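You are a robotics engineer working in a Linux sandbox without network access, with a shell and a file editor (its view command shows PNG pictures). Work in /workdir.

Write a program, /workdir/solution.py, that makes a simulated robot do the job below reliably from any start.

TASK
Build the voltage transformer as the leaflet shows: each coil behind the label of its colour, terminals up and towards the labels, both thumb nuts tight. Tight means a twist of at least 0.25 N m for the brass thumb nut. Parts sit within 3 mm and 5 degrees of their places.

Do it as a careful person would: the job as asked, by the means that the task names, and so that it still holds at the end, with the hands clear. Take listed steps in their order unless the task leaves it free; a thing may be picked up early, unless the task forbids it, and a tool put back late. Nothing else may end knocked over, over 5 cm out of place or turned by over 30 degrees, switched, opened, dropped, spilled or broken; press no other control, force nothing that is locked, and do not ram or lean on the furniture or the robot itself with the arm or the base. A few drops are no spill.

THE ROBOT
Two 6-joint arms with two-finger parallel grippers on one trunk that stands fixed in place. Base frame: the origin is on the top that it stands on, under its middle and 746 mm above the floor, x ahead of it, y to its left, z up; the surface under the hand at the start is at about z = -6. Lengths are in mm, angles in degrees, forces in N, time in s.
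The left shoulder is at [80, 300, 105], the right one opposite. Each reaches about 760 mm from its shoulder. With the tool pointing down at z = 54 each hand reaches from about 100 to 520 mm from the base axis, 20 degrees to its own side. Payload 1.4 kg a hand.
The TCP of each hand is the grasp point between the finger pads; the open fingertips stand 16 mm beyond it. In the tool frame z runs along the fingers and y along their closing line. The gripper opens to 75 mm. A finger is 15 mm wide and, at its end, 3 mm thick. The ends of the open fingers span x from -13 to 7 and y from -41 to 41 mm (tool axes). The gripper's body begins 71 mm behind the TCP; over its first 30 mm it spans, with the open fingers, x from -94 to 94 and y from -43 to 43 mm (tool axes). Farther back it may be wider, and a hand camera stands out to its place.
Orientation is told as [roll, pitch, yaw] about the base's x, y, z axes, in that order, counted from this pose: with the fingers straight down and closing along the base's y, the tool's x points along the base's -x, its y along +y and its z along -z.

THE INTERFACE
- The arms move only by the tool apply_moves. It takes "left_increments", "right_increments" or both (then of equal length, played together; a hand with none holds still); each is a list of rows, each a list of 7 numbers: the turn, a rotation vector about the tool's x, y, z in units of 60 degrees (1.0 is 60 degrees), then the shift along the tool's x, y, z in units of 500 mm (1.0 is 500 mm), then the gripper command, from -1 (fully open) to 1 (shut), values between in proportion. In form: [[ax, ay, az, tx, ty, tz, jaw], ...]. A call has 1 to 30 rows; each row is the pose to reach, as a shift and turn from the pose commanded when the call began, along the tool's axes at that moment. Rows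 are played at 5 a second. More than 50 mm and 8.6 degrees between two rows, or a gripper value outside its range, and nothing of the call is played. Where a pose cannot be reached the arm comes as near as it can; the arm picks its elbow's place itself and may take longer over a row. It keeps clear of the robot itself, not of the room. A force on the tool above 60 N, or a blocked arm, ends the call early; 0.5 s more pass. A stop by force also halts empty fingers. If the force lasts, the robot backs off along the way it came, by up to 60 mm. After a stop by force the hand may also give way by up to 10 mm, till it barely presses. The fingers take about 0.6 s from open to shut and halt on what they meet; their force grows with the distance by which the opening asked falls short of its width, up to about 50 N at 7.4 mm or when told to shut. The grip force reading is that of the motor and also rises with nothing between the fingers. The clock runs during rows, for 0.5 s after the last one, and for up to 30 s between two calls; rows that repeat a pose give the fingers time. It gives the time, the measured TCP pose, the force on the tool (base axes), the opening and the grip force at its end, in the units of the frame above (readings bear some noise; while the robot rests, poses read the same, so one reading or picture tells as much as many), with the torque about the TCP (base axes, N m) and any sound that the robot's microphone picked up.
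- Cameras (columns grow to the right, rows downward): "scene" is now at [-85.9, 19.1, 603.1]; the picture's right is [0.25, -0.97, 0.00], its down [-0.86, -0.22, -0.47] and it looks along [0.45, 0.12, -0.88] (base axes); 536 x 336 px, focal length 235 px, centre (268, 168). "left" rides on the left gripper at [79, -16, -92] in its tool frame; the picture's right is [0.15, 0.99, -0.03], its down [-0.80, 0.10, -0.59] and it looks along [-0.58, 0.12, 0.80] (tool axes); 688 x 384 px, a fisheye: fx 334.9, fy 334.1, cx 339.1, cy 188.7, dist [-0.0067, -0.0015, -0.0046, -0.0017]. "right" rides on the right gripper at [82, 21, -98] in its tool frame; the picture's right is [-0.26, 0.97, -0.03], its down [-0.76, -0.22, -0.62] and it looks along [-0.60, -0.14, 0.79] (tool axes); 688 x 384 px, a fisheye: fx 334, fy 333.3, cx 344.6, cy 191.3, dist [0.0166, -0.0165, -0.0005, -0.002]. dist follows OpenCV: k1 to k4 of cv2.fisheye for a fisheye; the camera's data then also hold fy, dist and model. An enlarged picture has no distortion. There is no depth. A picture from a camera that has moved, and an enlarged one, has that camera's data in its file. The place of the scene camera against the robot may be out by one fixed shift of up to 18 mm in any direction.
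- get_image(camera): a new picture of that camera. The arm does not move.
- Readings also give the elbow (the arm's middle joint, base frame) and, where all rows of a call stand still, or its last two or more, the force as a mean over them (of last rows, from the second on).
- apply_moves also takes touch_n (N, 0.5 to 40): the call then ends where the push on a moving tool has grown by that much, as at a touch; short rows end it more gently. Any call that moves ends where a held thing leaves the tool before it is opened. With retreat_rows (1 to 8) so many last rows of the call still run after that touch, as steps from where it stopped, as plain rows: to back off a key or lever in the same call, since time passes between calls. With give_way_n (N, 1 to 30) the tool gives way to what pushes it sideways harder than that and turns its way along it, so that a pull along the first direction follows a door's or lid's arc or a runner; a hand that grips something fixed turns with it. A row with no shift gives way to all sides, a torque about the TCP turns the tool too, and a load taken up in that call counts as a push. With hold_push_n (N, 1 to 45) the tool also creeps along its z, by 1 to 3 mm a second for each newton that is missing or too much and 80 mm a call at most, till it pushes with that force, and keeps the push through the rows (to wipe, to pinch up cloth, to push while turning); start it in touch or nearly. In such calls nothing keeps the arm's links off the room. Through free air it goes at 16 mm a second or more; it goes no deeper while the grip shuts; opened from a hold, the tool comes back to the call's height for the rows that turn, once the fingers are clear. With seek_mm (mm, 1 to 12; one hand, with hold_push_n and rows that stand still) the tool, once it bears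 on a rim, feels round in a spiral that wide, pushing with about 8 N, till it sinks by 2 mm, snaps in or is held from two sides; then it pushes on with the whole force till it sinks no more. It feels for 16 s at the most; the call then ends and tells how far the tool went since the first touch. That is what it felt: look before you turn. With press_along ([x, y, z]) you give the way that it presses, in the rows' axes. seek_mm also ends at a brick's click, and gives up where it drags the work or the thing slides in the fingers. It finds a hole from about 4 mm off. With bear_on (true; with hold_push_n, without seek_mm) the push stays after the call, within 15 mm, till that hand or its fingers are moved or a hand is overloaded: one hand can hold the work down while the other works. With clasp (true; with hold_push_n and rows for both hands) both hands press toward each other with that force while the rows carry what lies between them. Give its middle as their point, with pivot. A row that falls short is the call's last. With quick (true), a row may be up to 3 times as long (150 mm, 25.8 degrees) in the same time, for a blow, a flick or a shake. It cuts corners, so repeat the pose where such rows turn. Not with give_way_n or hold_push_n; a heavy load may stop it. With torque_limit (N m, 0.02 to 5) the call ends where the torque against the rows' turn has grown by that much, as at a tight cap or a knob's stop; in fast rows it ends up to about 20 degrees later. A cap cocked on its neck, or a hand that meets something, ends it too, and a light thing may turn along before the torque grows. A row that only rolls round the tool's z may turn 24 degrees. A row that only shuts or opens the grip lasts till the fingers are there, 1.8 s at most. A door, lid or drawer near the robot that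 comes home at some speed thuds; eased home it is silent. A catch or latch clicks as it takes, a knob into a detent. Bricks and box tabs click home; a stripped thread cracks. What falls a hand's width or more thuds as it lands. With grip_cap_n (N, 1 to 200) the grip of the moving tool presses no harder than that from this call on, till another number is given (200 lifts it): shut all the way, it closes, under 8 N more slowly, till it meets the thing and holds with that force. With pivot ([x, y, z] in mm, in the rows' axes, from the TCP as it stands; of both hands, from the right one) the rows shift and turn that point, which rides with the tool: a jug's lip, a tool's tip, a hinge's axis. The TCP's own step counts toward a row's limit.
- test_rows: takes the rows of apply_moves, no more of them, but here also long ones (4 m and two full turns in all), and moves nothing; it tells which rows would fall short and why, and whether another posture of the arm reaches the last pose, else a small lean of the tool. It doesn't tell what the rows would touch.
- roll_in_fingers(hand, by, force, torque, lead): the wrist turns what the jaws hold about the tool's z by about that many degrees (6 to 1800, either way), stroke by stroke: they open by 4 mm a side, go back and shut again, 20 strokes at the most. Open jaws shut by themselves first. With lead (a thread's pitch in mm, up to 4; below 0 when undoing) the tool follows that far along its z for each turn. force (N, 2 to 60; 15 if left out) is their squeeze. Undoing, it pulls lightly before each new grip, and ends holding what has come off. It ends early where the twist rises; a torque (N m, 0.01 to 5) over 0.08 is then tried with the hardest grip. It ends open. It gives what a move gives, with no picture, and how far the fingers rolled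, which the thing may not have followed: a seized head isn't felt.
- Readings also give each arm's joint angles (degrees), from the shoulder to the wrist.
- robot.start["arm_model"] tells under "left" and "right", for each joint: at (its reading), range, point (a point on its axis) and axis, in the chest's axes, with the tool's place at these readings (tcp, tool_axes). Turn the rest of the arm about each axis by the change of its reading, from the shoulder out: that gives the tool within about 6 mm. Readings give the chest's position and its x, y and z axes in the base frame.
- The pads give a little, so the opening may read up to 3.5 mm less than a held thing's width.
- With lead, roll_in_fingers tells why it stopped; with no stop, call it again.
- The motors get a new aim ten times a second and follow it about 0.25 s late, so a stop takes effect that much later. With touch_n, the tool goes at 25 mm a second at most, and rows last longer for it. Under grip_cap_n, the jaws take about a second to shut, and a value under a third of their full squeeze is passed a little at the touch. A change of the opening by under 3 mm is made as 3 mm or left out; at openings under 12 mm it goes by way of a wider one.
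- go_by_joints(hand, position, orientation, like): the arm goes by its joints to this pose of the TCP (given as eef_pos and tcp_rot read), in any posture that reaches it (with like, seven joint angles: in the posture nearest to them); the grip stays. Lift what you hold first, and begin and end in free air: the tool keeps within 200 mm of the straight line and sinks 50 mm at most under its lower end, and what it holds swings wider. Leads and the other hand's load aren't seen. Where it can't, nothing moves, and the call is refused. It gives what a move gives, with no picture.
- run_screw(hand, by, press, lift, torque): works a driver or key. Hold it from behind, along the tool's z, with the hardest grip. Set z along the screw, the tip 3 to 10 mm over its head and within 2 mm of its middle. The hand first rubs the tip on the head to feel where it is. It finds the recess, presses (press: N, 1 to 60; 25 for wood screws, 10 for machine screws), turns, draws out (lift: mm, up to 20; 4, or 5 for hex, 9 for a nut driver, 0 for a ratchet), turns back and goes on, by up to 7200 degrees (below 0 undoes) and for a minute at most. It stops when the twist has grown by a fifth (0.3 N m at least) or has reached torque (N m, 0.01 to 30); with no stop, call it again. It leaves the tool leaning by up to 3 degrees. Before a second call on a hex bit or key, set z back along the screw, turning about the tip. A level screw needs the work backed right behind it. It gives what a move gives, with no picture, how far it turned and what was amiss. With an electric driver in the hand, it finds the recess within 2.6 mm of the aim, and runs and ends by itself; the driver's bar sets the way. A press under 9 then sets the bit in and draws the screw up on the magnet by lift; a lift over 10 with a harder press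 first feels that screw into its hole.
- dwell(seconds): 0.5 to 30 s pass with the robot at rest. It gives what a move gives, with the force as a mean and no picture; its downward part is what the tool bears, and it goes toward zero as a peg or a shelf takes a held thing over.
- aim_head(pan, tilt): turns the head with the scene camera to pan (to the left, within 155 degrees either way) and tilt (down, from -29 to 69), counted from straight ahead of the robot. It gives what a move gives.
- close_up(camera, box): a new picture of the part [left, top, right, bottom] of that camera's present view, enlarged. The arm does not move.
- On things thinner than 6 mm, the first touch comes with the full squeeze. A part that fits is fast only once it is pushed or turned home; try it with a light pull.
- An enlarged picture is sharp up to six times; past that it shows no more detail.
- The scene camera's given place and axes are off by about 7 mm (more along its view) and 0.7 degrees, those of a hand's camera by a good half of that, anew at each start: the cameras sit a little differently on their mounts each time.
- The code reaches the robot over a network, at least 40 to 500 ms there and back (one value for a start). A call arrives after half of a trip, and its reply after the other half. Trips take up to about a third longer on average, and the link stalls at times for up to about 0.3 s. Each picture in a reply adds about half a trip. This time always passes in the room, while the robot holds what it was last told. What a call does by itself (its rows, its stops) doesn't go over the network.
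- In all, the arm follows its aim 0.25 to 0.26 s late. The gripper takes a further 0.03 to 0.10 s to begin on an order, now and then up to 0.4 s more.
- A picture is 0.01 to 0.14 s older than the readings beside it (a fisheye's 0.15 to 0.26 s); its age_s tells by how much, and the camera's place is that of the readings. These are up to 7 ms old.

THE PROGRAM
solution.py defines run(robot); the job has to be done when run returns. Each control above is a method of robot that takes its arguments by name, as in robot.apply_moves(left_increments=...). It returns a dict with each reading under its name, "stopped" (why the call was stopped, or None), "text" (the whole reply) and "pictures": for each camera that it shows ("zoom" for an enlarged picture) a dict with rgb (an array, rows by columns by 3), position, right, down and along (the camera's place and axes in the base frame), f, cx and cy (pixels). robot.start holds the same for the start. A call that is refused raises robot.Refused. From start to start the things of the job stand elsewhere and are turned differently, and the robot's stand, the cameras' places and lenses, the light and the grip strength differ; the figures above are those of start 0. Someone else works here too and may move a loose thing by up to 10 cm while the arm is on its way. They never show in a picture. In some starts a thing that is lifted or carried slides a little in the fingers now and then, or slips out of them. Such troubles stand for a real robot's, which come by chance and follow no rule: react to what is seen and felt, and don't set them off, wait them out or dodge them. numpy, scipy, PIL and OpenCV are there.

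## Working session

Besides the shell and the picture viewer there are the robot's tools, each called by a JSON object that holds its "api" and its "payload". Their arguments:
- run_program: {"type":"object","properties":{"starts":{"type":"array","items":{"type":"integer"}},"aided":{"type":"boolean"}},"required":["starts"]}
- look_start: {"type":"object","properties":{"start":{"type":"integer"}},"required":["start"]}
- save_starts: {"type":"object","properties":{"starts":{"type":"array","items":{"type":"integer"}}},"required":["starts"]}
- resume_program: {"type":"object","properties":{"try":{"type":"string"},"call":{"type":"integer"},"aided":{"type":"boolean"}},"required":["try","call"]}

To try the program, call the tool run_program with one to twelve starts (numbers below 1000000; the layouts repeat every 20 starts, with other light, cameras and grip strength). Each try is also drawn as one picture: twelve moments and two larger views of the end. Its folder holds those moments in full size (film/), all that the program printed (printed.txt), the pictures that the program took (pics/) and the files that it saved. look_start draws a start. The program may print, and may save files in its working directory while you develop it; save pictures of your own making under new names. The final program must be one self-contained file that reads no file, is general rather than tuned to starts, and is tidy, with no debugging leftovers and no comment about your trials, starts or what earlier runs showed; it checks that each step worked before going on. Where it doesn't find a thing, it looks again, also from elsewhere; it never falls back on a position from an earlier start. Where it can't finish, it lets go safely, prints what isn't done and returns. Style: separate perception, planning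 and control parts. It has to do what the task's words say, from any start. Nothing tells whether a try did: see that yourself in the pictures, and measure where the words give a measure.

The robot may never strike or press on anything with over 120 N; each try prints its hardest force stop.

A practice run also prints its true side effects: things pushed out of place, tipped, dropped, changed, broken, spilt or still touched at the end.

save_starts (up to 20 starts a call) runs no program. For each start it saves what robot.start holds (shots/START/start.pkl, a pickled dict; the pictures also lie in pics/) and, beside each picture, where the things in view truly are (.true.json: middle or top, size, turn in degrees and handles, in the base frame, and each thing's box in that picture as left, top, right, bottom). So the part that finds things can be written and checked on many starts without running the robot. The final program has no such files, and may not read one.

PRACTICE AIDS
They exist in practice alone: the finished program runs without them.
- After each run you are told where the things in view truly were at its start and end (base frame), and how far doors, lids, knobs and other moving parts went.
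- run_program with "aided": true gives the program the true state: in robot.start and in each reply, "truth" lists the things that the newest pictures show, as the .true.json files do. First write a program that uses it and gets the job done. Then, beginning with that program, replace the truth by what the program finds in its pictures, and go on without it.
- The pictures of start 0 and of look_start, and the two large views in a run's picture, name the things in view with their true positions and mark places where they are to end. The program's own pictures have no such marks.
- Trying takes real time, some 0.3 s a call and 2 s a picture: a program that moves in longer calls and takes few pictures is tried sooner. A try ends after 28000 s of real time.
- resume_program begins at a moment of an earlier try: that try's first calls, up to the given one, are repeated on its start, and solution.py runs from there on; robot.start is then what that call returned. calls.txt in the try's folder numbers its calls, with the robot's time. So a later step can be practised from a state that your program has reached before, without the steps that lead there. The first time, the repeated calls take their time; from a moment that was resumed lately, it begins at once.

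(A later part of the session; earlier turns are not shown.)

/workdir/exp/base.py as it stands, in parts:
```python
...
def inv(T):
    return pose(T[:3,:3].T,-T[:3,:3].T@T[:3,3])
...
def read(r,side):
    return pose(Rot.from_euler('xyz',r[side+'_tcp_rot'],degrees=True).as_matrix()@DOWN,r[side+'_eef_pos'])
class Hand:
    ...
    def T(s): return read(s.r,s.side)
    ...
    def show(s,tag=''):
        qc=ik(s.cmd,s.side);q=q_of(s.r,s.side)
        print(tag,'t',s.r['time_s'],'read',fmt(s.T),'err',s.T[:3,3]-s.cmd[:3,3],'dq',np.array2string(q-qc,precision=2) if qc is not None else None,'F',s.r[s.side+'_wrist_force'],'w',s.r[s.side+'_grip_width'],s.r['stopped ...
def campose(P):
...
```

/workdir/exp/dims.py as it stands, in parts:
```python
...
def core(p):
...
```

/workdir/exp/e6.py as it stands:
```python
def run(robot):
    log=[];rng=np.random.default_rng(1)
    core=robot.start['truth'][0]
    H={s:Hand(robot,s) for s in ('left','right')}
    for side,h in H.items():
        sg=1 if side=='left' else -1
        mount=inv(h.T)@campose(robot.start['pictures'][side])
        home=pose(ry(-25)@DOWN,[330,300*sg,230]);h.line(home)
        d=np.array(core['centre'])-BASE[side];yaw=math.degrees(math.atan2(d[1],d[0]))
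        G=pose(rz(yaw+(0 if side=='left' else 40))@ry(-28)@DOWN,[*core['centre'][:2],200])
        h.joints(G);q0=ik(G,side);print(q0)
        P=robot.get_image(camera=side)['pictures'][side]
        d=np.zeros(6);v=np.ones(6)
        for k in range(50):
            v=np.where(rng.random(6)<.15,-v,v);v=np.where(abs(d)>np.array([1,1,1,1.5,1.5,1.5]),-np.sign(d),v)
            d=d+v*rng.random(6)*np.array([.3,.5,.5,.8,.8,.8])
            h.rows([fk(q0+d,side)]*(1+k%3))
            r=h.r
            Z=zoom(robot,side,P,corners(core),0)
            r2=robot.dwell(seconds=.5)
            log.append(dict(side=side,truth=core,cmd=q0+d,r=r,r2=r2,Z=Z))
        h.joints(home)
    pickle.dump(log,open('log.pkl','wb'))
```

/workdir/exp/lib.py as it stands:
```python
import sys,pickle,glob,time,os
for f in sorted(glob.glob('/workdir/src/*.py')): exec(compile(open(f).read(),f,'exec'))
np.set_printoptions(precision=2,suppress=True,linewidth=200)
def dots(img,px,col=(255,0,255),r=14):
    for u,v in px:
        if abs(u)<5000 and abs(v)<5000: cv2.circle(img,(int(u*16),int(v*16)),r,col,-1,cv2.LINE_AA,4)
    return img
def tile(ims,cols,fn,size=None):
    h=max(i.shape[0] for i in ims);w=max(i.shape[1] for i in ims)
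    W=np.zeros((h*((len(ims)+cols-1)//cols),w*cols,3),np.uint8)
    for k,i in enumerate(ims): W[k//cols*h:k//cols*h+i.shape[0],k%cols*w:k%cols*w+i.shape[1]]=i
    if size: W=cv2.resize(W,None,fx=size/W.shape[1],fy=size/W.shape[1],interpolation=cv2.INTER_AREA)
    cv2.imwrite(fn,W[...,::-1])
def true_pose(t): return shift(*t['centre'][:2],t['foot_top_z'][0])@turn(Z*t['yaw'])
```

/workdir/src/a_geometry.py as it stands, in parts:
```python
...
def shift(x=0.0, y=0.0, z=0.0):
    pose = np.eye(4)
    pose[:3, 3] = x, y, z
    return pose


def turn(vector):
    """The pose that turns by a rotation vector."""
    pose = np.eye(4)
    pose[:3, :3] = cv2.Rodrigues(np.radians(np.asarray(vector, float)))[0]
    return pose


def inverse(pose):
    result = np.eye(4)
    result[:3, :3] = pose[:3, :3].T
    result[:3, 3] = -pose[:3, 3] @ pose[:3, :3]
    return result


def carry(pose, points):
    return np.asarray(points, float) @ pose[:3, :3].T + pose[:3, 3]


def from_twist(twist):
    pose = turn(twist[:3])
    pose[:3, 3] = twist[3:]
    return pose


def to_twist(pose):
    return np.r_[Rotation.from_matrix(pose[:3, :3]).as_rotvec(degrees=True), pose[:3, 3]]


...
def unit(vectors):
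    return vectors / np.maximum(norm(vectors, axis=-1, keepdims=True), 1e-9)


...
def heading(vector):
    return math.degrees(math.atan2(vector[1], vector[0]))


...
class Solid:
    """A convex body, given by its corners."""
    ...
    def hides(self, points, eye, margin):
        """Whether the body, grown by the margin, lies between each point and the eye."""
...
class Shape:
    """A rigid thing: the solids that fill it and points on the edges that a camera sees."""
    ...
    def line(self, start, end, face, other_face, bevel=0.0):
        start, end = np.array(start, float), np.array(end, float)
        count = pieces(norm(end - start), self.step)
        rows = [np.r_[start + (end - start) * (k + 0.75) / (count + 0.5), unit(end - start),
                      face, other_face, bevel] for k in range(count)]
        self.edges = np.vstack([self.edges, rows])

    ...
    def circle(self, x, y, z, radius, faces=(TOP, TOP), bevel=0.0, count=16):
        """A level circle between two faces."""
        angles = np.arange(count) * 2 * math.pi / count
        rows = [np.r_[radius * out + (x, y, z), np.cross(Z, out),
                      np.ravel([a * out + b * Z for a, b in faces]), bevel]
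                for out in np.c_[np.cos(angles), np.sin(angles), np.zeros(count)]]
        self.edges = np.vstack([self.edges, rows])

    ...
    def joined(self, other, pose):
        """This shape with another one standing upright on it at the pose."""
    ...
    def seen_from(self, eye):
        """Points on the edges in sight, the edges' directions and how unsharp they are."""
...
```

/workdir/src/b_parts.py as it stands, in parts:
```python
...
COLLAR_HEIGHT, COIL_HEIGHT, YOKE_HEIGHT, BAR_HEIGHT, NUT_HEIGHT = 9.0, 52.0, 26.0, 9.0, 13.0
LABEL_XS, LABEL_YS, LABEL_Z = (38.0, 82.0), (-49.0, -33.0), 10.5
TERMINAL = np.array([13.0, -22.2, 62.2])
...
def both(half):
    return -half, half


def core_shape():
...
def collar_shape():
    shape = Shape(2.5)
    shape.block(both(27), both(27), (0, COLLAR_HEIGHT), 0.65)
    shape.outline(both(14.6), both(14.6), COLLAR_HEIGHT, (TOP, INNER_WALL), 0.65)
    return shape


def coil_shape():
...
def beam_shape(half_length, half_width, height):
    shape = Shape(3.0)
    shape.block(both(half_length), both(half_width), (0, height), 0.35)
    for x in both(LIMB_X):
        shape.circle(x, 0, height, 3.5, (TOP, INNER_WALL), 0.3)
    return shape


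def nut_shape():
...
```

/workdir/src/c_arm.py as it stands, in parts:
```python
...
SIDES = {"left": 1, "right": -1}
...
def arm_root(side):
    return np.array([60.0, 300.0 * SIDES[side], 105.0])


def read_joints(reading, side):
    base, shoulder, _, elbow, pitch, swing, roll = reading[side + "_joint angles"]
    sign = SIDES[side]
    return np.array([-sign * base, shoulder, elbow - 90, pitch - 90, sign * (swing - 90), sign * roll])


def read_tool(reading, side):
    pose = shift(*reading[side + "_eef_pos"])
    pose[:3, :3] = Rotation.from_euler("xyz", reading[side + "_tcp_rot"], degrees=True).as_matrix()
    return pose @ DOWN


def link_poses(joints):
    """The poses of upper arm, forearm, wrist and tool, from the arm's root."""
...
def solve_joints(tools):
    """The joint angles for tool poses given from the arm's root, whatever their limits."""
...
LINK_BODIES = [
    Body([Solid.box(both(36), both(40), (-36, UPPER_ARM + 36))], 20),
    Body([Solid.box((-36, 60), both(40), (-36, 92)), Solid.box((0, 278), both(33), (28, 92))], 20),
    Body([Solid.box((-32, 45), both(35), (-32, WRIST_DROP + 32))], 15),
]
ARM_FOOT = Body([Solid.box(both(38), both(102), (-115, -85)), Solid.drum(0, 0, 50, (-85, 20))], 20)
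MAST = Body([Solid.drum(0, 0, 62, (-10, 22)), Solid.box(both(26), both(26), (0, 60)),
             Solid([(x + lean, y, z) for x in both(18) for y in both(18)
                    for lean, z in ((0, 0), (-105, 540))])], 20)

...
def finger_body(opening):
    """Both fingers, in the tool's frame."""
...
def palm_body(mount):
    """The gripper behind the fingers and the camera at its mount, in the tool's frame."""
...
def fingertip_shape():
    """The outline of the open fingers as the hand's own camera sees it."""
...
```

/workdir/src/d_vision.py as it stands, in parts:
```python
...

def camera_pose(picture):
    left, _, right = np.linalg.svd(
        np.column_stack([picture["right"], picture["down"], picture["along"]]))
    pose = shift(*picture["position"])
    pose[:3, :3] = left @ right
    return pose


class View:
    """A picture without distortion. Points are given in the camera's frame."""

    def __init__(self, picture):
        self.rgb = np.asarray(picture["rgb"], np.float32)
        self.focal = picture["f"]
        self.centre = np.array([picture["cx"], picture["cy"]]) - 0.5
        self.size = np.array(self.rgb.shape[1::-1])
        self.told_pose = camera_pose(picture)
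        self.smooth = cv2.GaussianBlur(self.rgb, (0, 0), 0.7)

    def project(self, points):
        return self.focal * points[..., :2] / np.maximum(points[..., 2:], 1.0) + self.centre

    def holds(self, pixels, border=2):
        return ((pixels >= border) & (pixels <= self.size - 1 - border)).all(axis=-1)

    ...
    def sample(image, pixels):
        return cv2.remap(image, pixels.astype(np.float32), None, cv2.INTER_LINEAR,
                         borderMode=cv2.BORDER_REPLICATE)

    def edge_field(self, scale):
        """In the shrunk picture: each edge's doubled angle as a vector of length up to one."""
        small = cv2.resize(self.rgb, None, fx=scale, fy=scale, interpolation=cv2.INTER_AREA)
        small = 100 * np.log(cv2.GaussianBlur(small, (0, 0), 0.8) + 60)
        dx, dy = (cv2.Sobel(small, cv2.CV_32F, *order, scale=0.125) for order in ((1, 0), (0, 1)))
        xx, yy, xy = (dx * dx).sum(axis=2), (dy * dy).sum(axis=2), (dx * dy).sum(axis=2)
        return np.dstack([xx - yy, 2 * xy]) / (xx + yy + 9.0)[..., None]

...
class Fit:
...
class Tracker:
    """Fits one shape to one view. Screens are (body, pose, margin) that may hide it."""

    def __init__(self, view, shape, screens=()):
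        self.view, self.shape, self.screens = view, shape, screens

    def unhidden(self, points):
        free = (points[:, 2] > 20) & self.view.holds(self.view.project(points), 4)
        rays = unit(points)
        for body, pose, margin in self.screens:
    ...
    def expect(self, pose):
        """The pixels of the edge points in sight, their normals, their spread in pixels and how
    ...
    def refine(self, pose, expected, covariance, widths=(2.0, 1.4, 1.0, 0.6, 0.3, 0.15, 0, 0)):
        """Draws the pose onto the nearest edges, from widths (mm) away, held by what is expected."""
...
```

View /tmp/m.png

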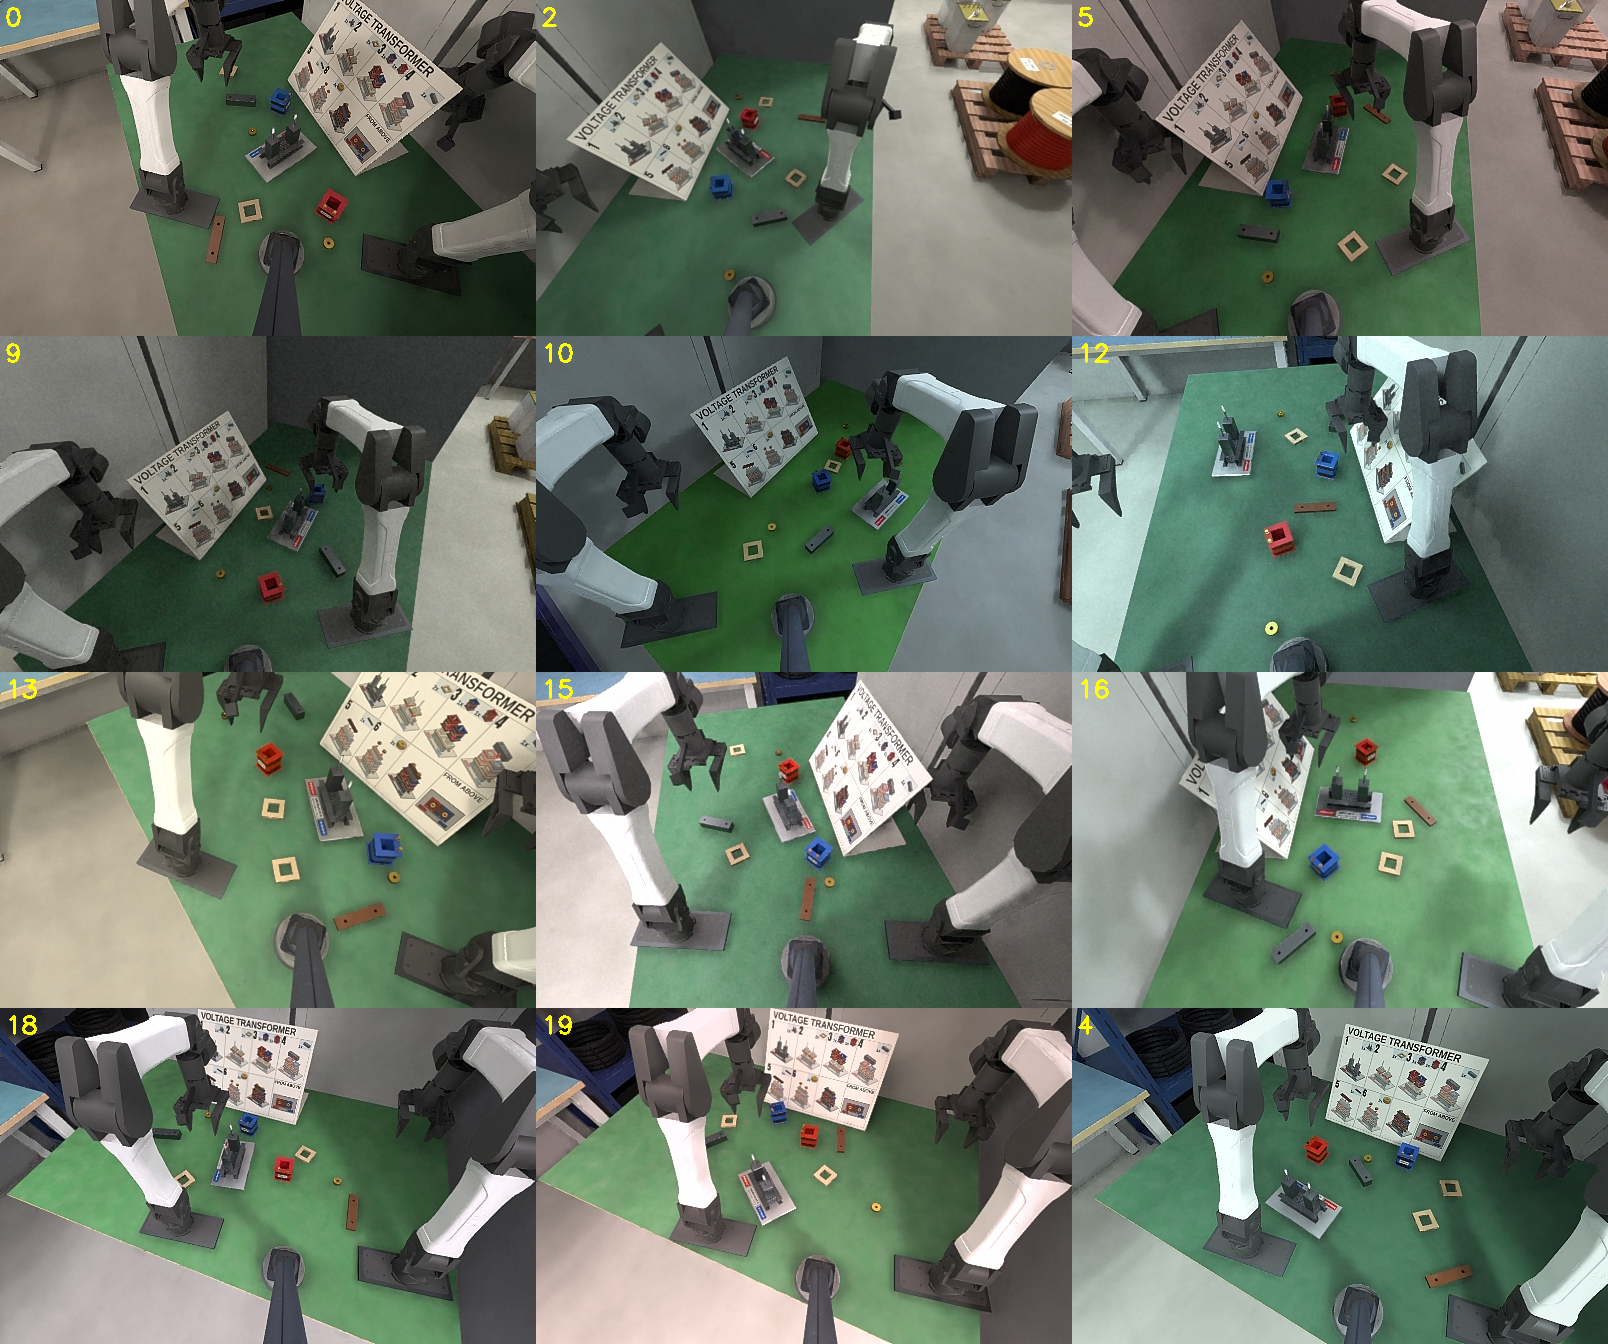

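```bash
cd /workdir && cat >> src/b_parts.py <<'EOF'


def leaflet_shape():
    shape = Shape(8.0)
    foot, head, prop = (-96.5, 1.0), (37.0, 265.0), (96.0, 0.0)
    shape.solids.append(Solid([(x, y, z) for x in both(210) for y, z in (foot, head, prop)]))
    corners = [(-210, *foot), (210, *foot), (210, *head), (-210, *head)]
    front = unit(np.cross(X, np.subtract(corners[2], corners[1])))
    for start, end in zip(corners, corners[1:] + corners[:1]):
        shape.line(start, end, front, front, 2.0)
    return shape


@dataclass(frozen=True, eq=False)
class Kind:
    name: str
    shape: Shape
    colour: str
    symmetry: int  # in how many ways, turned about z, it is the same
    lookalikes: int  # in how many ways its outline is the same
    marks: tuple = ()  # points that tell those ways apart
    mark_colours: tuple = ()


LABEL_SPOTS = tuple((side * x, y, LABEL_Z) for side in (-1, 1)
                    for x in np.linspace(LABEL_XS[0] + 3, LABEL_XS[1] - 3, 6)
                    for y in (LABEL_YS[0] + 2, LABEL_YS[1] - 2))
TERMINAL_SPOTS = tuple(TERMINAL * (side, 1, 1) + (x, y, -1) for side in (-1, 1)
                       for x in both(1.5) for y in both(1.5))

LEAFLET = Kind("leaflet", leaflet_shape(), "paper", 1, 1)
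CORE = Kind("core", core_shape(), "grey", 1, 2, LABEL_SPOTS, ("red", "blue"))
COLLAR = Kind("collar", collar_shape(), "buff", 4, 4)
RED_COIL = Kind("red coil", coil_shape(), "red", 1, 4, TERMINAL_SPOTS, ("brass",))
BLUE_COIL = Kind("blue coil", coil_shape(), "blue", 1, 4, TERMINAL_SPOTS, ("brass", "buff"))
YOKE = Kind("yoke", beam_shape(49, 14, YOKE_HEIGHT), "grey", 2, 2)
BAR = Kind("clamp bar", beam_shape(56, 13, BAR_HEIGHT), "brown", 2, 2)
NUT = Kind("thumb nut", nut_shape(), "brass", 24, 24)
EOF
python3 - <<'EOF'
import re
p='/workdir/src/c_arm.py';s=open(p).read()
s=s.replace("for lean, z in ((0, 0), (-105, 540))])], 20)","for lean, z in ((0, 0), (-78, 400))])], 20)")
open(p,'w').write(s)
p='/workdir/src/d_vision.py';s=open(p).read()
s=s.replace('''def camera_pose(picture):''','''# Each colour as ranges of log(red / green) and log(blue / green).
COLOURS = {
    "green": ((-3.0, -0.2), (-3.0, -0.08)),
    "red": ((0.62, 4.0), (-0.7, 0.5)),
    "blue": ((-3.0, -0.2), (0.28, 3.0)),
    "buff": ((-0.12, 0.3), (-0.48, -0.08)),
    "brass": ((-0.14, 0.55), (-3.0, -0.42)),
    "brown": ((0.16, 0.7), (-0.75, -0.06)),
    "grey": ((-0.24, 0.16), (-0.14, 0.22)),
    "paper": ((-0.24, 0.2), (-0.3, 0.2)),
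}


def has_colour(rgb, *names):
    red, green, blue = np.moveaxis(np.log(rgb + 8), -1, 0)
    return np.any([(reds[0] < red - green) & (red - green < reds[1])
                   & (blues[0] < blue - green) & (blue - green < blues[1])
                   for reds, blues in map(COLOURS.get, names)], axis=0)


def camera_pose(picture):''')
s=s.replace('''    """A picture without distortion. Points are given in the camera's frame."""
''','''    """A picture. Points and poses are given in the camera's frame."""
''')
s=s.replace('''        self.focal = picture["f"]
''','''        self.focal = picture["f"]
        self.fisheye = picture["dist"] if picture.get("model") == "fisheye" else None
''')
s=s.replace('''        return self.focal * points[..., :2] / np.maximum(points[..., 2:], 1.0) + self.centre
''','''        if self.fisheye is None:
            return self.focal * points[..., :2] / np.maximum(points[..., 2:], 1.0) + self.centre
        angle = np.arctan2(norm(points[..., :2], axis=-1, keepdims=True), points[..., 2:]).clip(0, 1.4)
        angle *= np.polyval([*self.fisheye[::-1], 1], angle ** 2)
        return self.focal * angle * unit(points[..., :2]) + self.centre
''')
s=s.replace('''    def edge_field(self, scale):''','''    def covered(self, screens):
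        """The pixels behind the screens, each of which is (body, pose, margin)."""
        mask = np.zeros(self.rgb.shape[:2], np.uint8)
        for body, pose, margin in screens:
            for solid in body.solids:
                points = carry(pose, solid.corners)[:, None] + margin * np.array([X, Y, -X, -Y])
                points = points[points[..., 2] > 10]
                if len(points):
                    cv2.fillConvexPoly(mask, cv2.convexHull(self.project(points).astype(np.int32)), 1)
        return mask

    def edge_field(self, scale):''')
s=s.replace('''    """Fits one shape to one view. Screens are (body, pose, margin) that may hide it."""''','''    """Fits one shape to one view without distortion, in which screens may hide it."""''')
s+='''
    def colour_share(self, pose, colour):
        """How much of the shape's unhidden area has this colour."""
        inside = self.view.covered([(self.shape.body, pose, 0)]) > self.view.covered(self.screens)
        return has_colour(self.view.smooth[inside], colour).mean() if inside.any() else 0.0

    def coloured(self, pose, spots, colours):
        """For each spot of the shape: 1 if it has one of the colours, -1 if not, 0 if hidden."""
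        spots = np.array(spots)
        points, eye = carry(pose, spots), inverse(pose)[:3, 3]
        lifted = spots + 1.5 * Z
        seen = self.unhidden(points) & ~np.any([solid.hides(lifted, eye, 0)
                                                for solid in self.shape.solids], axis=0)
        rgb = self.view.sample(self.view.smooth, self.view.project(points)[None])[0]
        return seen * np.where(has_colour(rgb, *colours), 1, -1)
'''
open(p,'w').write(s)
EOF
cat > src/e_world.py <<'EOF'


# ======================================================================================
# Perception: what is known of the table, the things and the robot's own errors
# ======================================================================================

class Belief:
    """A Kalman filter over named groups of numbers, corrected by measured poses."""

    def __init__(self):
        self.slots, self.mean, self.covariance = {}, np.zeros(0), np.zeros((0, 0))

    def __getitem__(self, name):
        return self.mean[self.slots[name]]

    def reset(self, name, spread, mean=0.0):
        if name not in self.slots:
            self.slots[name] = len(self.mean) + np.arange(len(spread))
            self.mean = np.pad(self.mean, (0, len(spread)))
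            self.covariance = np.pad(self.covariance, (0, len(spread)))
        self.fade(name, spread, 0.0)
        self.mean[self.slots[name]] = mean

    def fade(self, name, spread, kept):
        slots = self.slots[name]
        self.mean[slots] *= kept
        self.covariance[slots] *= kept
        self.covariance[:, slots] *= kept
        self.loosen(name, math.sqrt(1 - kept ** 2) * np.array(spread))

    def loosen(self, name, spread):
        self.covariance[self.slots[name], self.slots[name]] += np.square(spread)

    def slopes(self, predict):
        """How the predicted pose twists with each number."""
        back, step = inverse(predict()), 1e-3
        changes = []
        for slot in range(len(self.mean)):
            self.mean[slot] += step
            changes.append(back @ predict())
            self.mean[slot] -= step
        changes = np.array(changes) / step
        return np.c_[np.degrees(changes[:, (2, 0, 1), (1, 2, 0)]), changes[:, :3, 3]].T

    def doubt(self, predict):
        """The covariance of a twist of the predicted pose."""
        slopes = self.slopes(predict)
        return slopes @ self.covariance @ slopes.T

    def correct(self, predict, measured, noise, gate=60.0):
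        """Takes in a measured pose, unless it is too unlikely."""
        slopes, before = self.slopes(predict), self.mean
        weight = np.linalg.inv(slopes @ self.covariance @ slopes.T + noise)
        miss = to_twist(inverse(predict()) @ measured)
        if miss @ weight @ miss > gate:
            return False
        gain = self.covariance @ slopes.T @ weight
        for _ in range(3):
            miss = to_twist(inverse(predict()) @ measured)
            self.mean = before + gain @ (miss + slopes @ (self.mean - before))
        kept = np.eye(len(before)) - gain @ slopes
        self.covariance = kept @ self.covariance @ kept.T + gain @ noise @ gain.T
        return True


@dataclass(eq=False)
class Thing:
    kind: Kind
    place: str = None  # "table", "core", "left", "right", or None while that isn't known
    local: np.ndarray = None  # its pose in that place's frame
    shape: Shape = field(init=False)  # the core's grows with the parts on it

    def __post_init__(self):
        self.shape = self.kind.shape


def weight_on(joints):
    """Roughly how hard the arm's own weight turns each joint."""
    upper, fore, hand = np.radians(np.moveaxis(np.cumsum(joints[..., 1:4], axis=-1), -1, 0))
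    swing = np.radians(joints[..., 4])
    wrist = -np.sin(hand) * (0.4 + 0.6 * np.cos(swing))
    elbow = np.cos(fore - 0.24) + 0.3 * wrist
    return np.stack([0 * swing, elbow + 1.5 * np.sin(upper), elbow, wrist,
                     -np.sin(swing) * np.cos(hand), 0 * swing], axis=-1)


class ArmState:
    """Where an arm truly is, given what its motors read and the errors learnt so far."""

    WANDER = (0.2, 0.25, 0.25, 0.4, 0.35, 0.3)

    def __init__(self, side, belief, start):
        self.side, self.belief = side, belief
        self.told_mount = inverse(read_tool(start, side)) @ camera_pose(start["pictures"][side])
        self.palm = palm_body(self.told_mount)
        belief.reset((side, "root"), (0.5, 0.8, 0.3, 7, 3, 4), (0, -0.7, 0, 0, 0, 2))
        belief.reset((side, "offsets"), (0.8, 0.8, 1.2, 3.0, 2.0, 2.5))
        belief.reset((side, "flex"), [0.5] * 6, 0.4)
        belief.reset((side, "play"), [0.2] * 6, (0.12, 0.3, 0, 0, 0.15, 0))
        belief.reset((side, "wander"), self.WANDER)
        belief.reset((side, "mount"), (0.5, 0.5, 0.5, 3, 3, 6))
        self.motors, self.trailing = read_joints(start, side), 0.0
        self.take(start)

    def take(self, reading):
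        motors = solve_joints(shift(*-arm_root(self.side)) @ read_tool(reading, self.side))
        moved = norm(motors - self.motors)
        if moved > 0.05:
            self.belief.fade((self.side, "wander"), self.WANDER, 0.95 * math.exp(-moved / 60))
        self.trailing = np.clip(self.trailing - (motors[0] - self.motors[0]) / 0.2, -1, 1)
        self.motors = motors
        self.opening = reading[self.side + "_grip_width"]

    def error(self, joints):
        offsets, flex, play, wander = (self.belief[self.side, name]
                                       for name in ("offsets", "flex", "play", "wander"))
        weight = weight_on(joints)
        flank = np.tanh(weight / 0.08)
        flank[..., 0] = self.trailing
        return offsets + flex * weight + play * flank + wander

    def motors_for(self, joints):
        return joints - self.error(joints - self.error(joints - self.error(joints)))

    def joints_for(self, tools):
        return solve_joints(inverse(self.root) @ tools)

    @property
    def root(self):
        return shift(*arm_root(self.side)) @ from_twist(self.belief[self.side, "root"])

    @property
    def joints(self):
        return self.motors + self.error(self.motors)

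    @property
    def tool(self):
        return self.root @ link_poses(self.joints)[-1]

    @property
    def mount(self):
        return self.told_mount @ from_twist(self.belief[self.side, "mount"])

    def bodies(self, joints, opening):
        """Upper arm, forearm, wrist, palm and fingers, each with its pose."""
        poses = self.root @ link_poses(joints)
        return list(zip([*LINK_BODIES, self.palm, finger_body(round(opening))], [*poses, poses[-1]]))


class World:
    """All that is known, in a frame near the base frame in which the table is level."""

    def __init__(self, start):
        self.belief = Belief()
        self.belief.reset("table", [8.0], -5.0)
        self.belief.reset("head", (0.6, 0.6, 0.6, 5, 5, 9))
        self.belief.reset("mast", (7, 7, 7))
        self.told_head = camera_pose(start["pictures"]["scene"])
        self.arms = {side: ArmState(side, self.belief, start) for side in SIDES}
        self.things = [Thing(kind) for kind in (LEAFLET, CORE, RED_COIL, BLUE_COIL, COLLAR, COLLAR,
                                                NUT, NUT, BAR, YOKE)]
        self.core = self.things[1]
        self.red_side = 0  # below zero: the red label is at the core's -x end
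        self.table_outline = np.array([arm_root(side)[:2] + (x, 0) for side in SIDES for x in both(40)])

    def take(self, reading):
        for arm in self.arms.values():
            arm.take(reading)

    @property
    def table_height(self):
        return self.belief["table"][0]

    def camera(self, name):
        if name in self.arms:
            return self.arms[name].tool @ self.arms[name].mount
        return shift(*self.belief["mast"]) @ self.told_head @ from_twist(self.belief["head"])

    def on_table(self, x, y, yaw):
        return shift(x, y, self.table_height) @ turn(yaw * Z)

    def frame(self, thing):
        if thing.place == "table":
            return self.on_table(*self.belief[thing])
        return self.pose(self.core) if thing.place == "core" else self.arms[thing.place].tool

    def pose(self, thing):
        return self.frame(thing) @ thing.local

    def put(self, thing, place, pose, spread=30.0):
        """Notes that the thing is now in that place, at about that pose."""
        thing.place = place
        if place == "table":
            self.belief.reset(thing, [spread] * 3, (*pose[:2, 3], heading(pose[:3, 0])))
            thing.local = np.eye(4)
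        else:
            thing.local = inverse(self.frame(thing)) @ pose

    def fasten(self, part):
        """Makes a seated part one with the core."""
        self.core.shape = self.core.shape.joined(part.shape, part.local)
        self.things.remove(part)

    def held_by(self, side):
        return next((thing for thing in self.things if thing.place == side), None)

    def widen_table(self, points):
        points = np.vstack([self.table_outline, points])
        self.table_outline = points[ConvexHull(points).vertices]

    def overhang(self, points):
        """How far each point lies outside the table's outline."""
        along = unit(np.roll(self.table_outline, -1, axis=0) - self.table_outline)
        outward = along[:, ::-1] * (1, -1)
        return (points[..., :2] @ outward.T - (self.table_outline * outward).sum(axis=1)).max(axis=-1)

    def fixtures(self):
        return [(MAST, np.eye(4))] + [(ARM_FOOT, shift(*arm_root(side))) for side in SIDES]
EOF
cat > src/f_eyes.py <<'EOF'


# ======================================================================================
# Perception: finding and following things with the three cameras
# ======================================================================================

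class TableMap:
    """The table top as one camera sees it, drawn from above."""

    CELL = 3.0

    def __init__(self, world, camera, views):
        self.world, self.views = world, views
        self.eye = world.camera(camera)
        xs, ys = np.meshgrid(np.arange(-300, 1000, self.CELL), np.arange(-900, 900, self.CELL))
        self.points = np.dstack([xs, ys, np.full(xs.shape, world.table_height)])
        self.pixels = [view.project(carry(inverse(self.eye), self.points)) for view in views]
        self.rgb = self.gather([view.smooth for view in views])
        self.green = has_colour(cv2.blur(self.rgb, (3, 3)), "green")
        solid = cv2.erode(self.green.astype(np.uint8), np.ones((7, 7), np.uint8))
        for outline in cv2.findContours(solid, cv2.RETR_EXTERNAL, cv2.CHAIN_APPROX_SIMPLE)[0]:
            if cv2.contourArea(outline) * self.CELL ** 2 > 8000:
                corners = cv2.approxPolyDP(cv2.convexHull(outline), 2, True)[:, 0]
                world.widen_table(self.points[corners[:, 1], corners[:, 0], :2])
        self.on_table = world.overhang(self.points) < 10

    def gather(self, images):
        result = np.zeros(self.points.shape[:2] + images[0].shape[2:], images[0].dtype)
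        for view, pixels, image in zip(self.views, self.pixels, images):
            inside = view.holds(pixels, -0.6)
            result[inside] = view.sample(image, pixels)[inside]
        return result

    def patches(self, kind, screens, keep=4):
        """The likeliest places of the kind, by patches of its colour and size amid the green."""
        free = (self.gather([1 - view.covered(screens) for view in self.views]) > 0) & self.on_table
        mask = (has_colour(self.rgb, kind.colour) & free).astype(np.uint8)
        size = kind.shape.body.high - kind.shape.body.low
        mask = cv2.morphologyEx(mask, cv2.MORPH_OPEN, np.ones((2, 2), np.uint8))
        grown = cv2.dilate(mask, np.ones((7, 7), np.uint8))
        count, labels, _, middles = cv2.connectedComponentsWithStats(grown)
        area, rim, green = (np.bincount(labels[cells], minlength=count) for cells in
                            (mask > 0, free & (mask == 0), free & (mask == 0) & self.green))
        share = (area + 1e-3) * self.CELL ** 2 / (size[0] * size[1])
        merit = np.minimum(share, 1.5 / share) * (0.2 + green / (rim + 1))
        places = []
        for label in np.argsort(-merit)[:keep]:
            if merit[label] > 0.1:
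                point = self.points[0, 0] + self.CELL * np.r_[middles[label], 0]
                sight = self.eye[:3, 3] - point
                places.append((point + sight * min(0.7 * size[2], 30) / sight[2])[:2])
        return places


def leaflet_places(world, view, eye, screens, keep=5):
    """The likeliest poses of the leaflet: a board that is brighter than all around it."""
    light = cv2.morphologyEx(np.log(view.smooth.min(axis=2) + 20), cv2.MORPH_CLOSE, np.ones((5, 5)))
    light[view.covered(screens) > 0] = np.nan
    light = np.pad(light, 1, constant_values=np.nan)
    edges = LEAFLET.shape.edges[::4]
    inward = 18 * np.cross(edges[:, 6:9], edges[:, 3:6])
    spots = np.mgrid[0:1000:16, -800:800:16, 0:1].reshape(3, -1).T
    spots = spots[world.overhang(spots) < 120]
    found = []
    for yaw in range(0, 360, 5):
        inner, outer = (view.sample(light, 1 + view.project(
            carry(inverse(eye) @ world.on_table(0, 0, yaw), edges[:, :3] + side * inward)
            + (spots @ eye[:3, :3])[:, None]).clip(-1, view.size)) for side in (1, -1))
        merit = np.nansum(np.clip(inner - outer - 0.1, -0.3, 0.4), axis=1)
        found.append((merit.max(), world.on_table(*spots[merit.argmax(), :2], yaw)))
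    return [pose for _, pose in sorted(found, key=lambda item: -item[0])[:keep]]


class Eyes:
    """Takes pictures and brings the world's knowledge up to date with them."""

    SURE, ENOUGH = 0.75, 0.55  # shares of a shape's edges that have to be found

    def __init__(self, robot, world):
        self.robot, self.world = robot, world
        self.lenses = {name: View(picture) for name, picture in robot.start["pictures"].items()}

    def picture(self, camera, box=None):
        if box is None:
            view = View(self.robot.get_image(camera=camera)["pictures"][camera])
        else:
            box = [int(edge) for edge in box]
            view = View(self.robot.close_up(camera=camera, box=box)["pictures"]["zoom"])
        if camera == "scene":
            self.world.told_head = view.told_pose
        return view

    def close_up(self, camera, points, margin):
        """An enlarged view of points given in the camera's frame, or None if they are out of it."""
        lens = self.lenses[camera]
        points = points[lens.holds(lens.project(points)) & (unit(points)[:, 2] > 0.65)]
        if len(points) < 12:
            return None
        pixels = lens.project(points[:, None] + margin * np.array([X, Y, -X, -Y])).reshape(-1, 2)
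        low, high = pixels.min(axis=0), pixels.max(axis=0)
        half = np.maximum(high - low, lens.size / 6) / 2
        corners = np.clip((low + high) / 2 + [-half, half], 0, lens.size)
        return self.picture(camera, corners.ravel())

    def screens(self, camera, but=None):
        """What may hide a thing from the camera."""
        world = self.world
        screens = [(body, pose, 4.0) for body, pose in world.fixtures()]
        for side, arm in world.arms.items():
            bodies = arm.bodies(arm.joints, arm.opening)
            screens += ([(*bodies[0], 5.0), (*bodies[-1], 1.5)] if side == camera
                        else [(body, pose, 5.0) for body, pose in bodies])
        screens += [(thing.shape.body, world.pose(thing), 6.0 if thing.kind is LEAFLET else 1.0)
                    for thing in world.things if thing.place and thing is not but]
        back = inverse(world.camera(camera))
        return [(body, back @ pose, margin) for body, pose, margin in screens]

    def match(self, tracker, expected, covariance, turns=(np.zeros(3),)):
        """The best fit near the expected pose; turns are rotation vectors to try about it."""
        spread = np.sqrt(np.diag(covariance))
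        fits = [tracker.refine(expected, expected, covariance)] if spread[3:].max() < 5 else []
        if not fits or fits[0].support < self.SURE:
            sight = unit(expected[:3, 3])
            depth = math.sqrt(sight @ expected[:3, :3] @ covariance[3:, 3:] @ expected[:3, :3].T @ sight)
            middle = shift(*tracker.shape.edges[:, :3].mean(axis=0))
            starts = [shift(*(k * depth * sight)) @ expected @ middle @ turn(vector) @ inverse(middle)
                      for k in ((-1.5, 0, 1.5) if depth > 0.015 * norm(expected[:3, 3]) else (0,))
                      for vector in turns]
            fits += [tracker.refine(pose, expected, covariance, (3, 2, 2, 1.4, 1, 0.6, 0.3, 0.15, 0, 0))
                     for pose in tracker.search(starts, 4 + 3 * spread[3:].max())]
        return max(fits, key=lambda fit: fit.support, default=Fit(expected, np.zeros((6, 6)), 0.0, 0))

    def believe(self, predict, fit):
        floor = np.repeat([0.12, 0.1 + norm(fit.pose[:3, 3]) / 1000], 3)
        noise = np.linalg.inv(fit.information + 1e-4 * np.eye(6)) + np.diag(floor ** 2)
        return self.world.belief.correct(predict, fit.pose, noise)

    def seen_by(self, camera, thing):
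        return lambda: inverse(self.world.camera(camera)) @ self.world.pose(thing)

    def measure_mount(self, side):
        """Learns how the hand's camera sits, from its view of the open fingers."""
        arm, shape = self.world.arms[side], fingertip_shape()

        def predict():
            return inverse(arm.mount)

        view = self.close_up(side, carry(predict(), shape.edges[:, :3]), 12)
        fit = self.match(Tracker(view, shape), predict(), self.world.belief.doubt(predict))
        return fit.support > 0.65 and self.believe(predict, fit)

    def follow(self, thing, camera):
        """Measures a thing that stands on the table. None: hidden; False: not where it was."""
        predict = self.seen_by(camera, thing)
        expected, screens = predict(), self.screens(camera, thing)
        edges = carry(expected, thing.shape.seen_from(inverse(expected)[:3, 3])[0])
        edges = edges[Tracker(self.lenses[camera], thing.shape, screens).unhidden(edges)]
        covariance = self.world.belief.doubt(predict) + np.diag([0.3, 0.3, 0.3, 1, 1, 1])
        spread = np.sqrt(np.diag(covariance))
        view = self.close_up(camera, edges, 6 + 3 * spread[3:].max()) if len(edges) > 40 else None
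        if view is None:
            return None
        yaws = spread[2] * np.array([-1.5, 0, 1.5] if spread[2] > 1.2 else [0])
        fit = self.match(Tracker(view, thing.shape, screens), expected, covariance, np.outer(yaws, Z))
        trace("follow", thing, camera, view, fit, screens, expected)
        if fit.count < 35:
            return None
        return fit.support > self.ENOUGH and self.believe(predict, fit)

    def inspect(self, part, camera, spread):
        """Measures a part in a hand or on the core; spread is that of a twist in their frame."""
        expected = self.seen_by(camera, part)()
        view = self.close_up(camera, carry(expected, part.shape.body.points), 4 + 3 * max(spread[3:]))
        if view is None:
            return False
        axes = np.kron(np.eye(2), part.local[:3, :3].T)
        covariance = axes @ np.diag(np.square(spread)) @ axes.T
        loosest = np.argmax(spread[:3])
        turns = np.outer(spread[loosest] * np.arange(-4, 5), axes[:3, loosest])
        tracker = Tracker(view, part.shape, self.screens(camera, part))
        fit = self.match(tracker, expected, covariance, turns)
        trace("inspect", part, camera, view, fit, tracker.screens, expected)
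        if (fit.support < self.ENOUGH or fit.count < 25
                or tracker.colour_share(fit.pose, part.kind.colour) < 0.15):
            return False
        self.world.put(part, part.place, self.world.camera(camera) @ fit.pose)
        return True

    def identify(self, thing, camera, guesses, reach):
        """Looks closely for a lost thing at about the guessed poses."""
        kind, eye = thing.kind, self.world.camera(camera)
        guesses = [inverse(eye) @ pose for pose in guesses]
        view = self.close_up(camera, np.vstack([carry(pose, thing.shape.body.points[::3])
                                                for pose in guesses]), reach)
        if view is None:
            return False
        tracker = Tracker(view, thing.shape, self.screens(camera, thing))
        covariance = np.diag([1.0, 1.0, 10, 30, 30, 8]) ** 2
        widths = max(1.0, thing.shape.step / 3) * np.array([3, 3, 2, 2, 1.4, 1, 0.6, 0.3, 0.15, 0, 0])
        fits = [tracker.refine(pose, pose, covariance, widths) for pose in tracker.search(guesses, reach, 4)]
        fit = max(fits, key=lambda fit: fit.support * fit.count / (fit.count + 20), default=None)
        if fit is None:
            return False
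        trace("identify", thing, camera, view, fit, tracker.screens, fit.pose)
        whole = len(thing.shape.seen_from(inverse(fit.pose)[:3, 3])[0])
        if (fit.support < self.ENOUGH or fit.support * fit.count < (0.2 if kind is LEAFLET else 0.4) * whole
                or tracker.colour_share(fit.pose, kind.colour) < 0.25):
            return False
        if kind.marks:
            ways = [fit.pose @ turn(yaw * Z) for yaw in np.arange(0, 360, 360 / kind.lookalikes)]
            votes = [(tracker.coloured(pose, kind.marks, kind.mark_colours) > 0).mean() for pose in ways]
            trace("votes", votes)
            if max(votes) < sorted(votes)[-2] + 0.25:
                return False
            pose = ways[np.argmax(votes)]
            fit = tracker.refine(pose, pose, covariance)
        if kind is CORE:
            red, blue = (tracker.coloured(fit.pose, kind.marks, [colour]) for colour in ("red", "blue"))
            self.world.red_side += np.sign(np.array(kind.marks)[:, 0]) @ (red - blue)
        self.world.put(thing, "table", eye @ fit.pose)
        if not self.believe(self.seen_by(camera, thing), fit):
            thing.place = None
        return thing.place is not None

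    def search(self, camera):
        """Looks for all lost things in the camera's present view."""
        world = self.world
        whole = self.picture(camera)
        half = whole.size // 2
        views = [whole] if camera in SIDES else [self.picture(camera, [*(half * at), *(half * at + half)])
                                                 for at in itertools.product((0, 1), repeat=2)]
        table = TableMap(world, camera, views)
        for thing in world.things:
            if thing.place:
                continue
            screens, radius = self.screens(camera), thing.shape.body.radius
            if thing.kind is LEAFLET:
                self.identify(thing, camera, leaflet_places(world, whole, table.eye, screens), 25)
                continue
            yaws = np.arange(0, 360 / thing.kind.lookalikes, 360 / radius)
            for place in table.patches(thing.kind, screens):
                guesses = [world.on_table(*place, yaw) for yaw in yaws]
                if self.identify(thing, camera, guesses, 10 + 0.4 * radius):
                    break
EOF
cat > exp/trace.py <<'EOF'


# ---- development only ----
import pickle, time, os
np.set_printoptions(precision=2,suppress=True,linewidth=200)
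_N=[0];_T0=time.time();_DIR=['.']
def trace(tag,*a):
    if tag in('follow','inspect','identify'):
        thing,camera,view,fit,screens,expected=a
        _N[0]+=1
        tr=Tracker(view,thing.shape,screens)
        print(f'  [{_N[0]}] {tag} {thing.kind.name} {camera} sup {fit.support:.2f} n {fit.count} col {tr.colour_share(fit.pose,thing.kind.colour):.2f} d',to_twist(inverse(expected)@fit.pose))
        im=view.rgb.astype(np.uint8)[...,::-1].copy()
        for u,v in tr.expect(fit.pose)[0]: cv2.circle(im,(int(u*16),int(v*16)),18,(255,0,255),-1,cv2.LINE_AA,4)
        cv2.putText(im,f'{_N[0]} {tag} {thing.kind.name} {fit.support:.2f}',(4,40),0,.7,(0,255,255),2)
        cv2.imwrite(f'{_DIR[0]}/v{_N[0]:03d}.jpg',im,[1,80])
    else: print(f'{time.time()-_T0:.0f}s',tag,*a)
EOF
cat > exp/offline_search.py <<'EOF'
exec(open('/workdir/exp/lib.py').read());exec(open('/workdir/exp/trace.py').read())
os.makedirs('/tmp/v',exist_ok=True);_DIR[0]='/tmp/v'
class Fake:
    def __init__(s,log):
        s.start=log['start'];T=log['tiles'][4];s.T=T
        s.big=np.vstack([np.hstack([T[j*4+i]['rgb'] for i in range(4)]) for j in range(4)])
    def get_image(s,camera): return s.start
    def close_up(s,camera,box):
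        P=dict(s.start['pictures']['scene']);l,t,r,b=box
        k=min(536/(r-l),336/(b-t));cx,cy=(l+r)/2,(t+b)/2
        M=np.array([[4/k,0,4*cx-(268-.5)*4/k-.5],[0,4/k,4*cy-(168-.5)*4/k-.5]])
        P['rgb']=cv2.warpAffine(s.big,M,(536,336),flags=cv2.INTER_LINEAR|cv2.WARP_INVERSE_MAP)
        P['cx']=268+(P['cx']-cx)*k;P['cy']=168+(P['cy']-cy)*k;P['f']*=k
        return {'pictures':{'zoom':P}}
for run in sys.argv[1:]:
    log=pickle.load(open(run+'/log.pkl','rb'));rb=Fake(log);w=World(rb.start);e=Eyes(rb,w);t=time.time()
    e.search('scene');o=[]
    for th in w.things:
        if not th.place: o.append('MISSING '+th.kind.name);continue
        P=w.pose(th);tt=min((t for t in rb.start['truth'] if th.kind.name in t['name']),key=lambda t:norm(P[:2,3]-t['centre'][:2]))
        m=360/th.kind.symmetry;o.append('%s(%.0f,%.0f,%.0f)'%(th.kind.name[-4:],*(P[:2,3]-tt['centre'][:2]),(heading(P[:3,0])-tt['yaw']+m/2)%m-m/2))
    print('==',run[5:],'%.1fs'%(time.time()-t),w.red_side,' '.join(o))
EOF
python3 exp/offline_search.py runs/008_start* > /tmp/o.txt 2>&1; grep -v "^  \[\|votes" /tmp/o.txt; head -30 /tmp/o.txt | cut -c1-60
```

```text
== 008_start0 3.3s -24.0 flet(2,5,0) core(0,6,-0) coil(1,5,-0) coil(4,7,0) llar(-0,7,-0) MISSING collar  nut(0,5,-6)  nut(1,7,-3)  bar(1,6,0) yoke(1,6,-0)
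== 008_start10 3.8s -48.0 flet(-14,1,2) MISSING core MISSING red coil MISSING blue coil llar(-8,-1,1) llar(-8,-4,1)  nut(-9,-4,7)  nut(-8,1,1) MISSING clamp bar yoke(54,-256,1)
== 008_start12 3.3s -48.0 flet(-9,15,0) core(-15,17,0) coil(-14,15,1) coil(-9,15,1) llar(-13,17,0) llar(-13,14,1)  nut(-16,13,0)  nut(-14,17,2)  bar(-13,15,1) yoke(-641,110,-58)
== 008_start16 3.2s -48.0 flet(-2,-12,-1) core(-6,-12,-1) coil(-5,-15,-1) coil(-7,-9,-1) llar(-10,-11,-1) llar(-10,-10,-1)  nut(-2,-17,2)  nut(-9,-6,-6)  bar(-9,-13,-1) yoke(-7,-6,-1)
== 008_start31 3.0s -20.0 flet(13,-2,-1) core(8,-6,1) coil(6,-4,0) coil(9,-4,1) llar(3,-4,1) llar(9,-7,0)  nut(5,-5,5)  nut(10,-4,0) MISSING clamp bar yoke(6,-3,1)
== 008_start5 4.6s -48.0 flet(-12,17,1) MISSING core MISSING red coil MISSING blue coil MISSING collar MISSING collar  nut(-10,10,2) MISSING thumb nut  bar(-12,21,-1) yoke(-9,12,-0)
== 008_start6 3.3s -48.0 flet(-0,-4,-0) core(-5,-6,0) coil(-5,-5,1) coil(-3,-5,0) llar(-4,-5,-0) llar(-5,-5,1)  nut(-5,-5,-4) MISSING thumb nut  bar(-3,-6,0) yoke(-5,-4,0)
== 008_start7 3.6s 0 flet(4,1,1) MISSING core coil(3,1,0) coil(4,1,0) llar(2,0,-0) llar(3,-0,0)  nut(3,-0,7) MISSING thumb nut  bar(2,0,0) yoke(3,1,0)
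== 008_start9 3.2s -48.0 flet(4,9,-0) core(1,10,-1) coil(4,12,-1) coil(1,8,0) llar(3,8,-1) MISSING collar  nut(3,6,7)  nut(6,11,-5)  bar(2,5,-1) yoke(1,11,-1)
  [1] identify leaflet scene sup 0.90 n 167 col 0.91 d [0. 0
  [2] identify core scene sup 0.78 n 736 col 0.88 d [0. 0. 0
2s votes [np.float64(0.5), np.float64(0.0)]
  [3] identify red coil scene sup 0.87 n 199 col 0.82 d [0. 
2s votes [np.float64(0.0), np.float64(0.0), np.float64(1.0),
  [4] identify blue coil scene sup 0.88 n 249 col 0.62 d [0.
2s votes [np.float64(0.0), np.float64(0.0), np.float64(0.0),
  [5] identify collar scene sup 1.00 n 166 col 0.78 d [0. 0.
  [6] identify collar scene sup 0.92 n 63 col 0.96 d [0. 0. 
  [7] identify collar scene sup 0.29 n 56 col 0.26 d [0. 0. 
  [8] identify thumb nut scene sup 0.68 n 106 col 0.89 d [0.
  [9] identify thumb nut scene sup 0.74 n 107 col 0.80 d [0.
  [10] identify clamp bar scene sup 0.97 n 179 col 0.92 d [0
  [11] identify yoke scene sup 0.99 n 188 col 0.52 d [0. 0. 
== 008_start0 3.3s -24.0 flet(2,5,0) core(0,6,-0) coil(1,5,-
  [12] identify leaflet scene sup 1.00 n 180 col 0.95 d [0. 
  [13] identify core scene sup 0.59 n 694 col 0.75 d [0. 0. 
5s votes [np.float64(0.0), np.float64(1.0)]
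  [14] identify core scene sup 0.22 n 779 col 0.12 d [0. 0. 
  [15] identify red coil scene sup 0.77 n 202 col 0.58 d [0.
6s votes [np.float64(0.0), np.float64(1.0), np.float64(0.0),
  [16] identify blue coil scene sup 0.91 n 249 col 0.71 d [0
6s votes [np.float64(1.0), np.float64(0.0), np.float64(0.0),
  [17] identify collar scene sup 0.83 n 192 col 0.70 d [0. 0
  [18] identify collar scene sup 0.93 n 192 col 0.71 d [0. 0
  [19] identify thumb nut scene sup 0.68 n 106 col 0.74 d [0
  [20] identify thumb nut scene sup 0.87 n 107 col 0.53 d [0
  [21] identify yoke scene sup 0.98 n 188 col 0.72 d [0. 0. 
  [22] identify yoke scene sup 0.37 n 188 col 0.35 d [0. 0. 
  [23] identify yoke scene sup 0.70 n 183 col 0.82 d [0. 0. 
```

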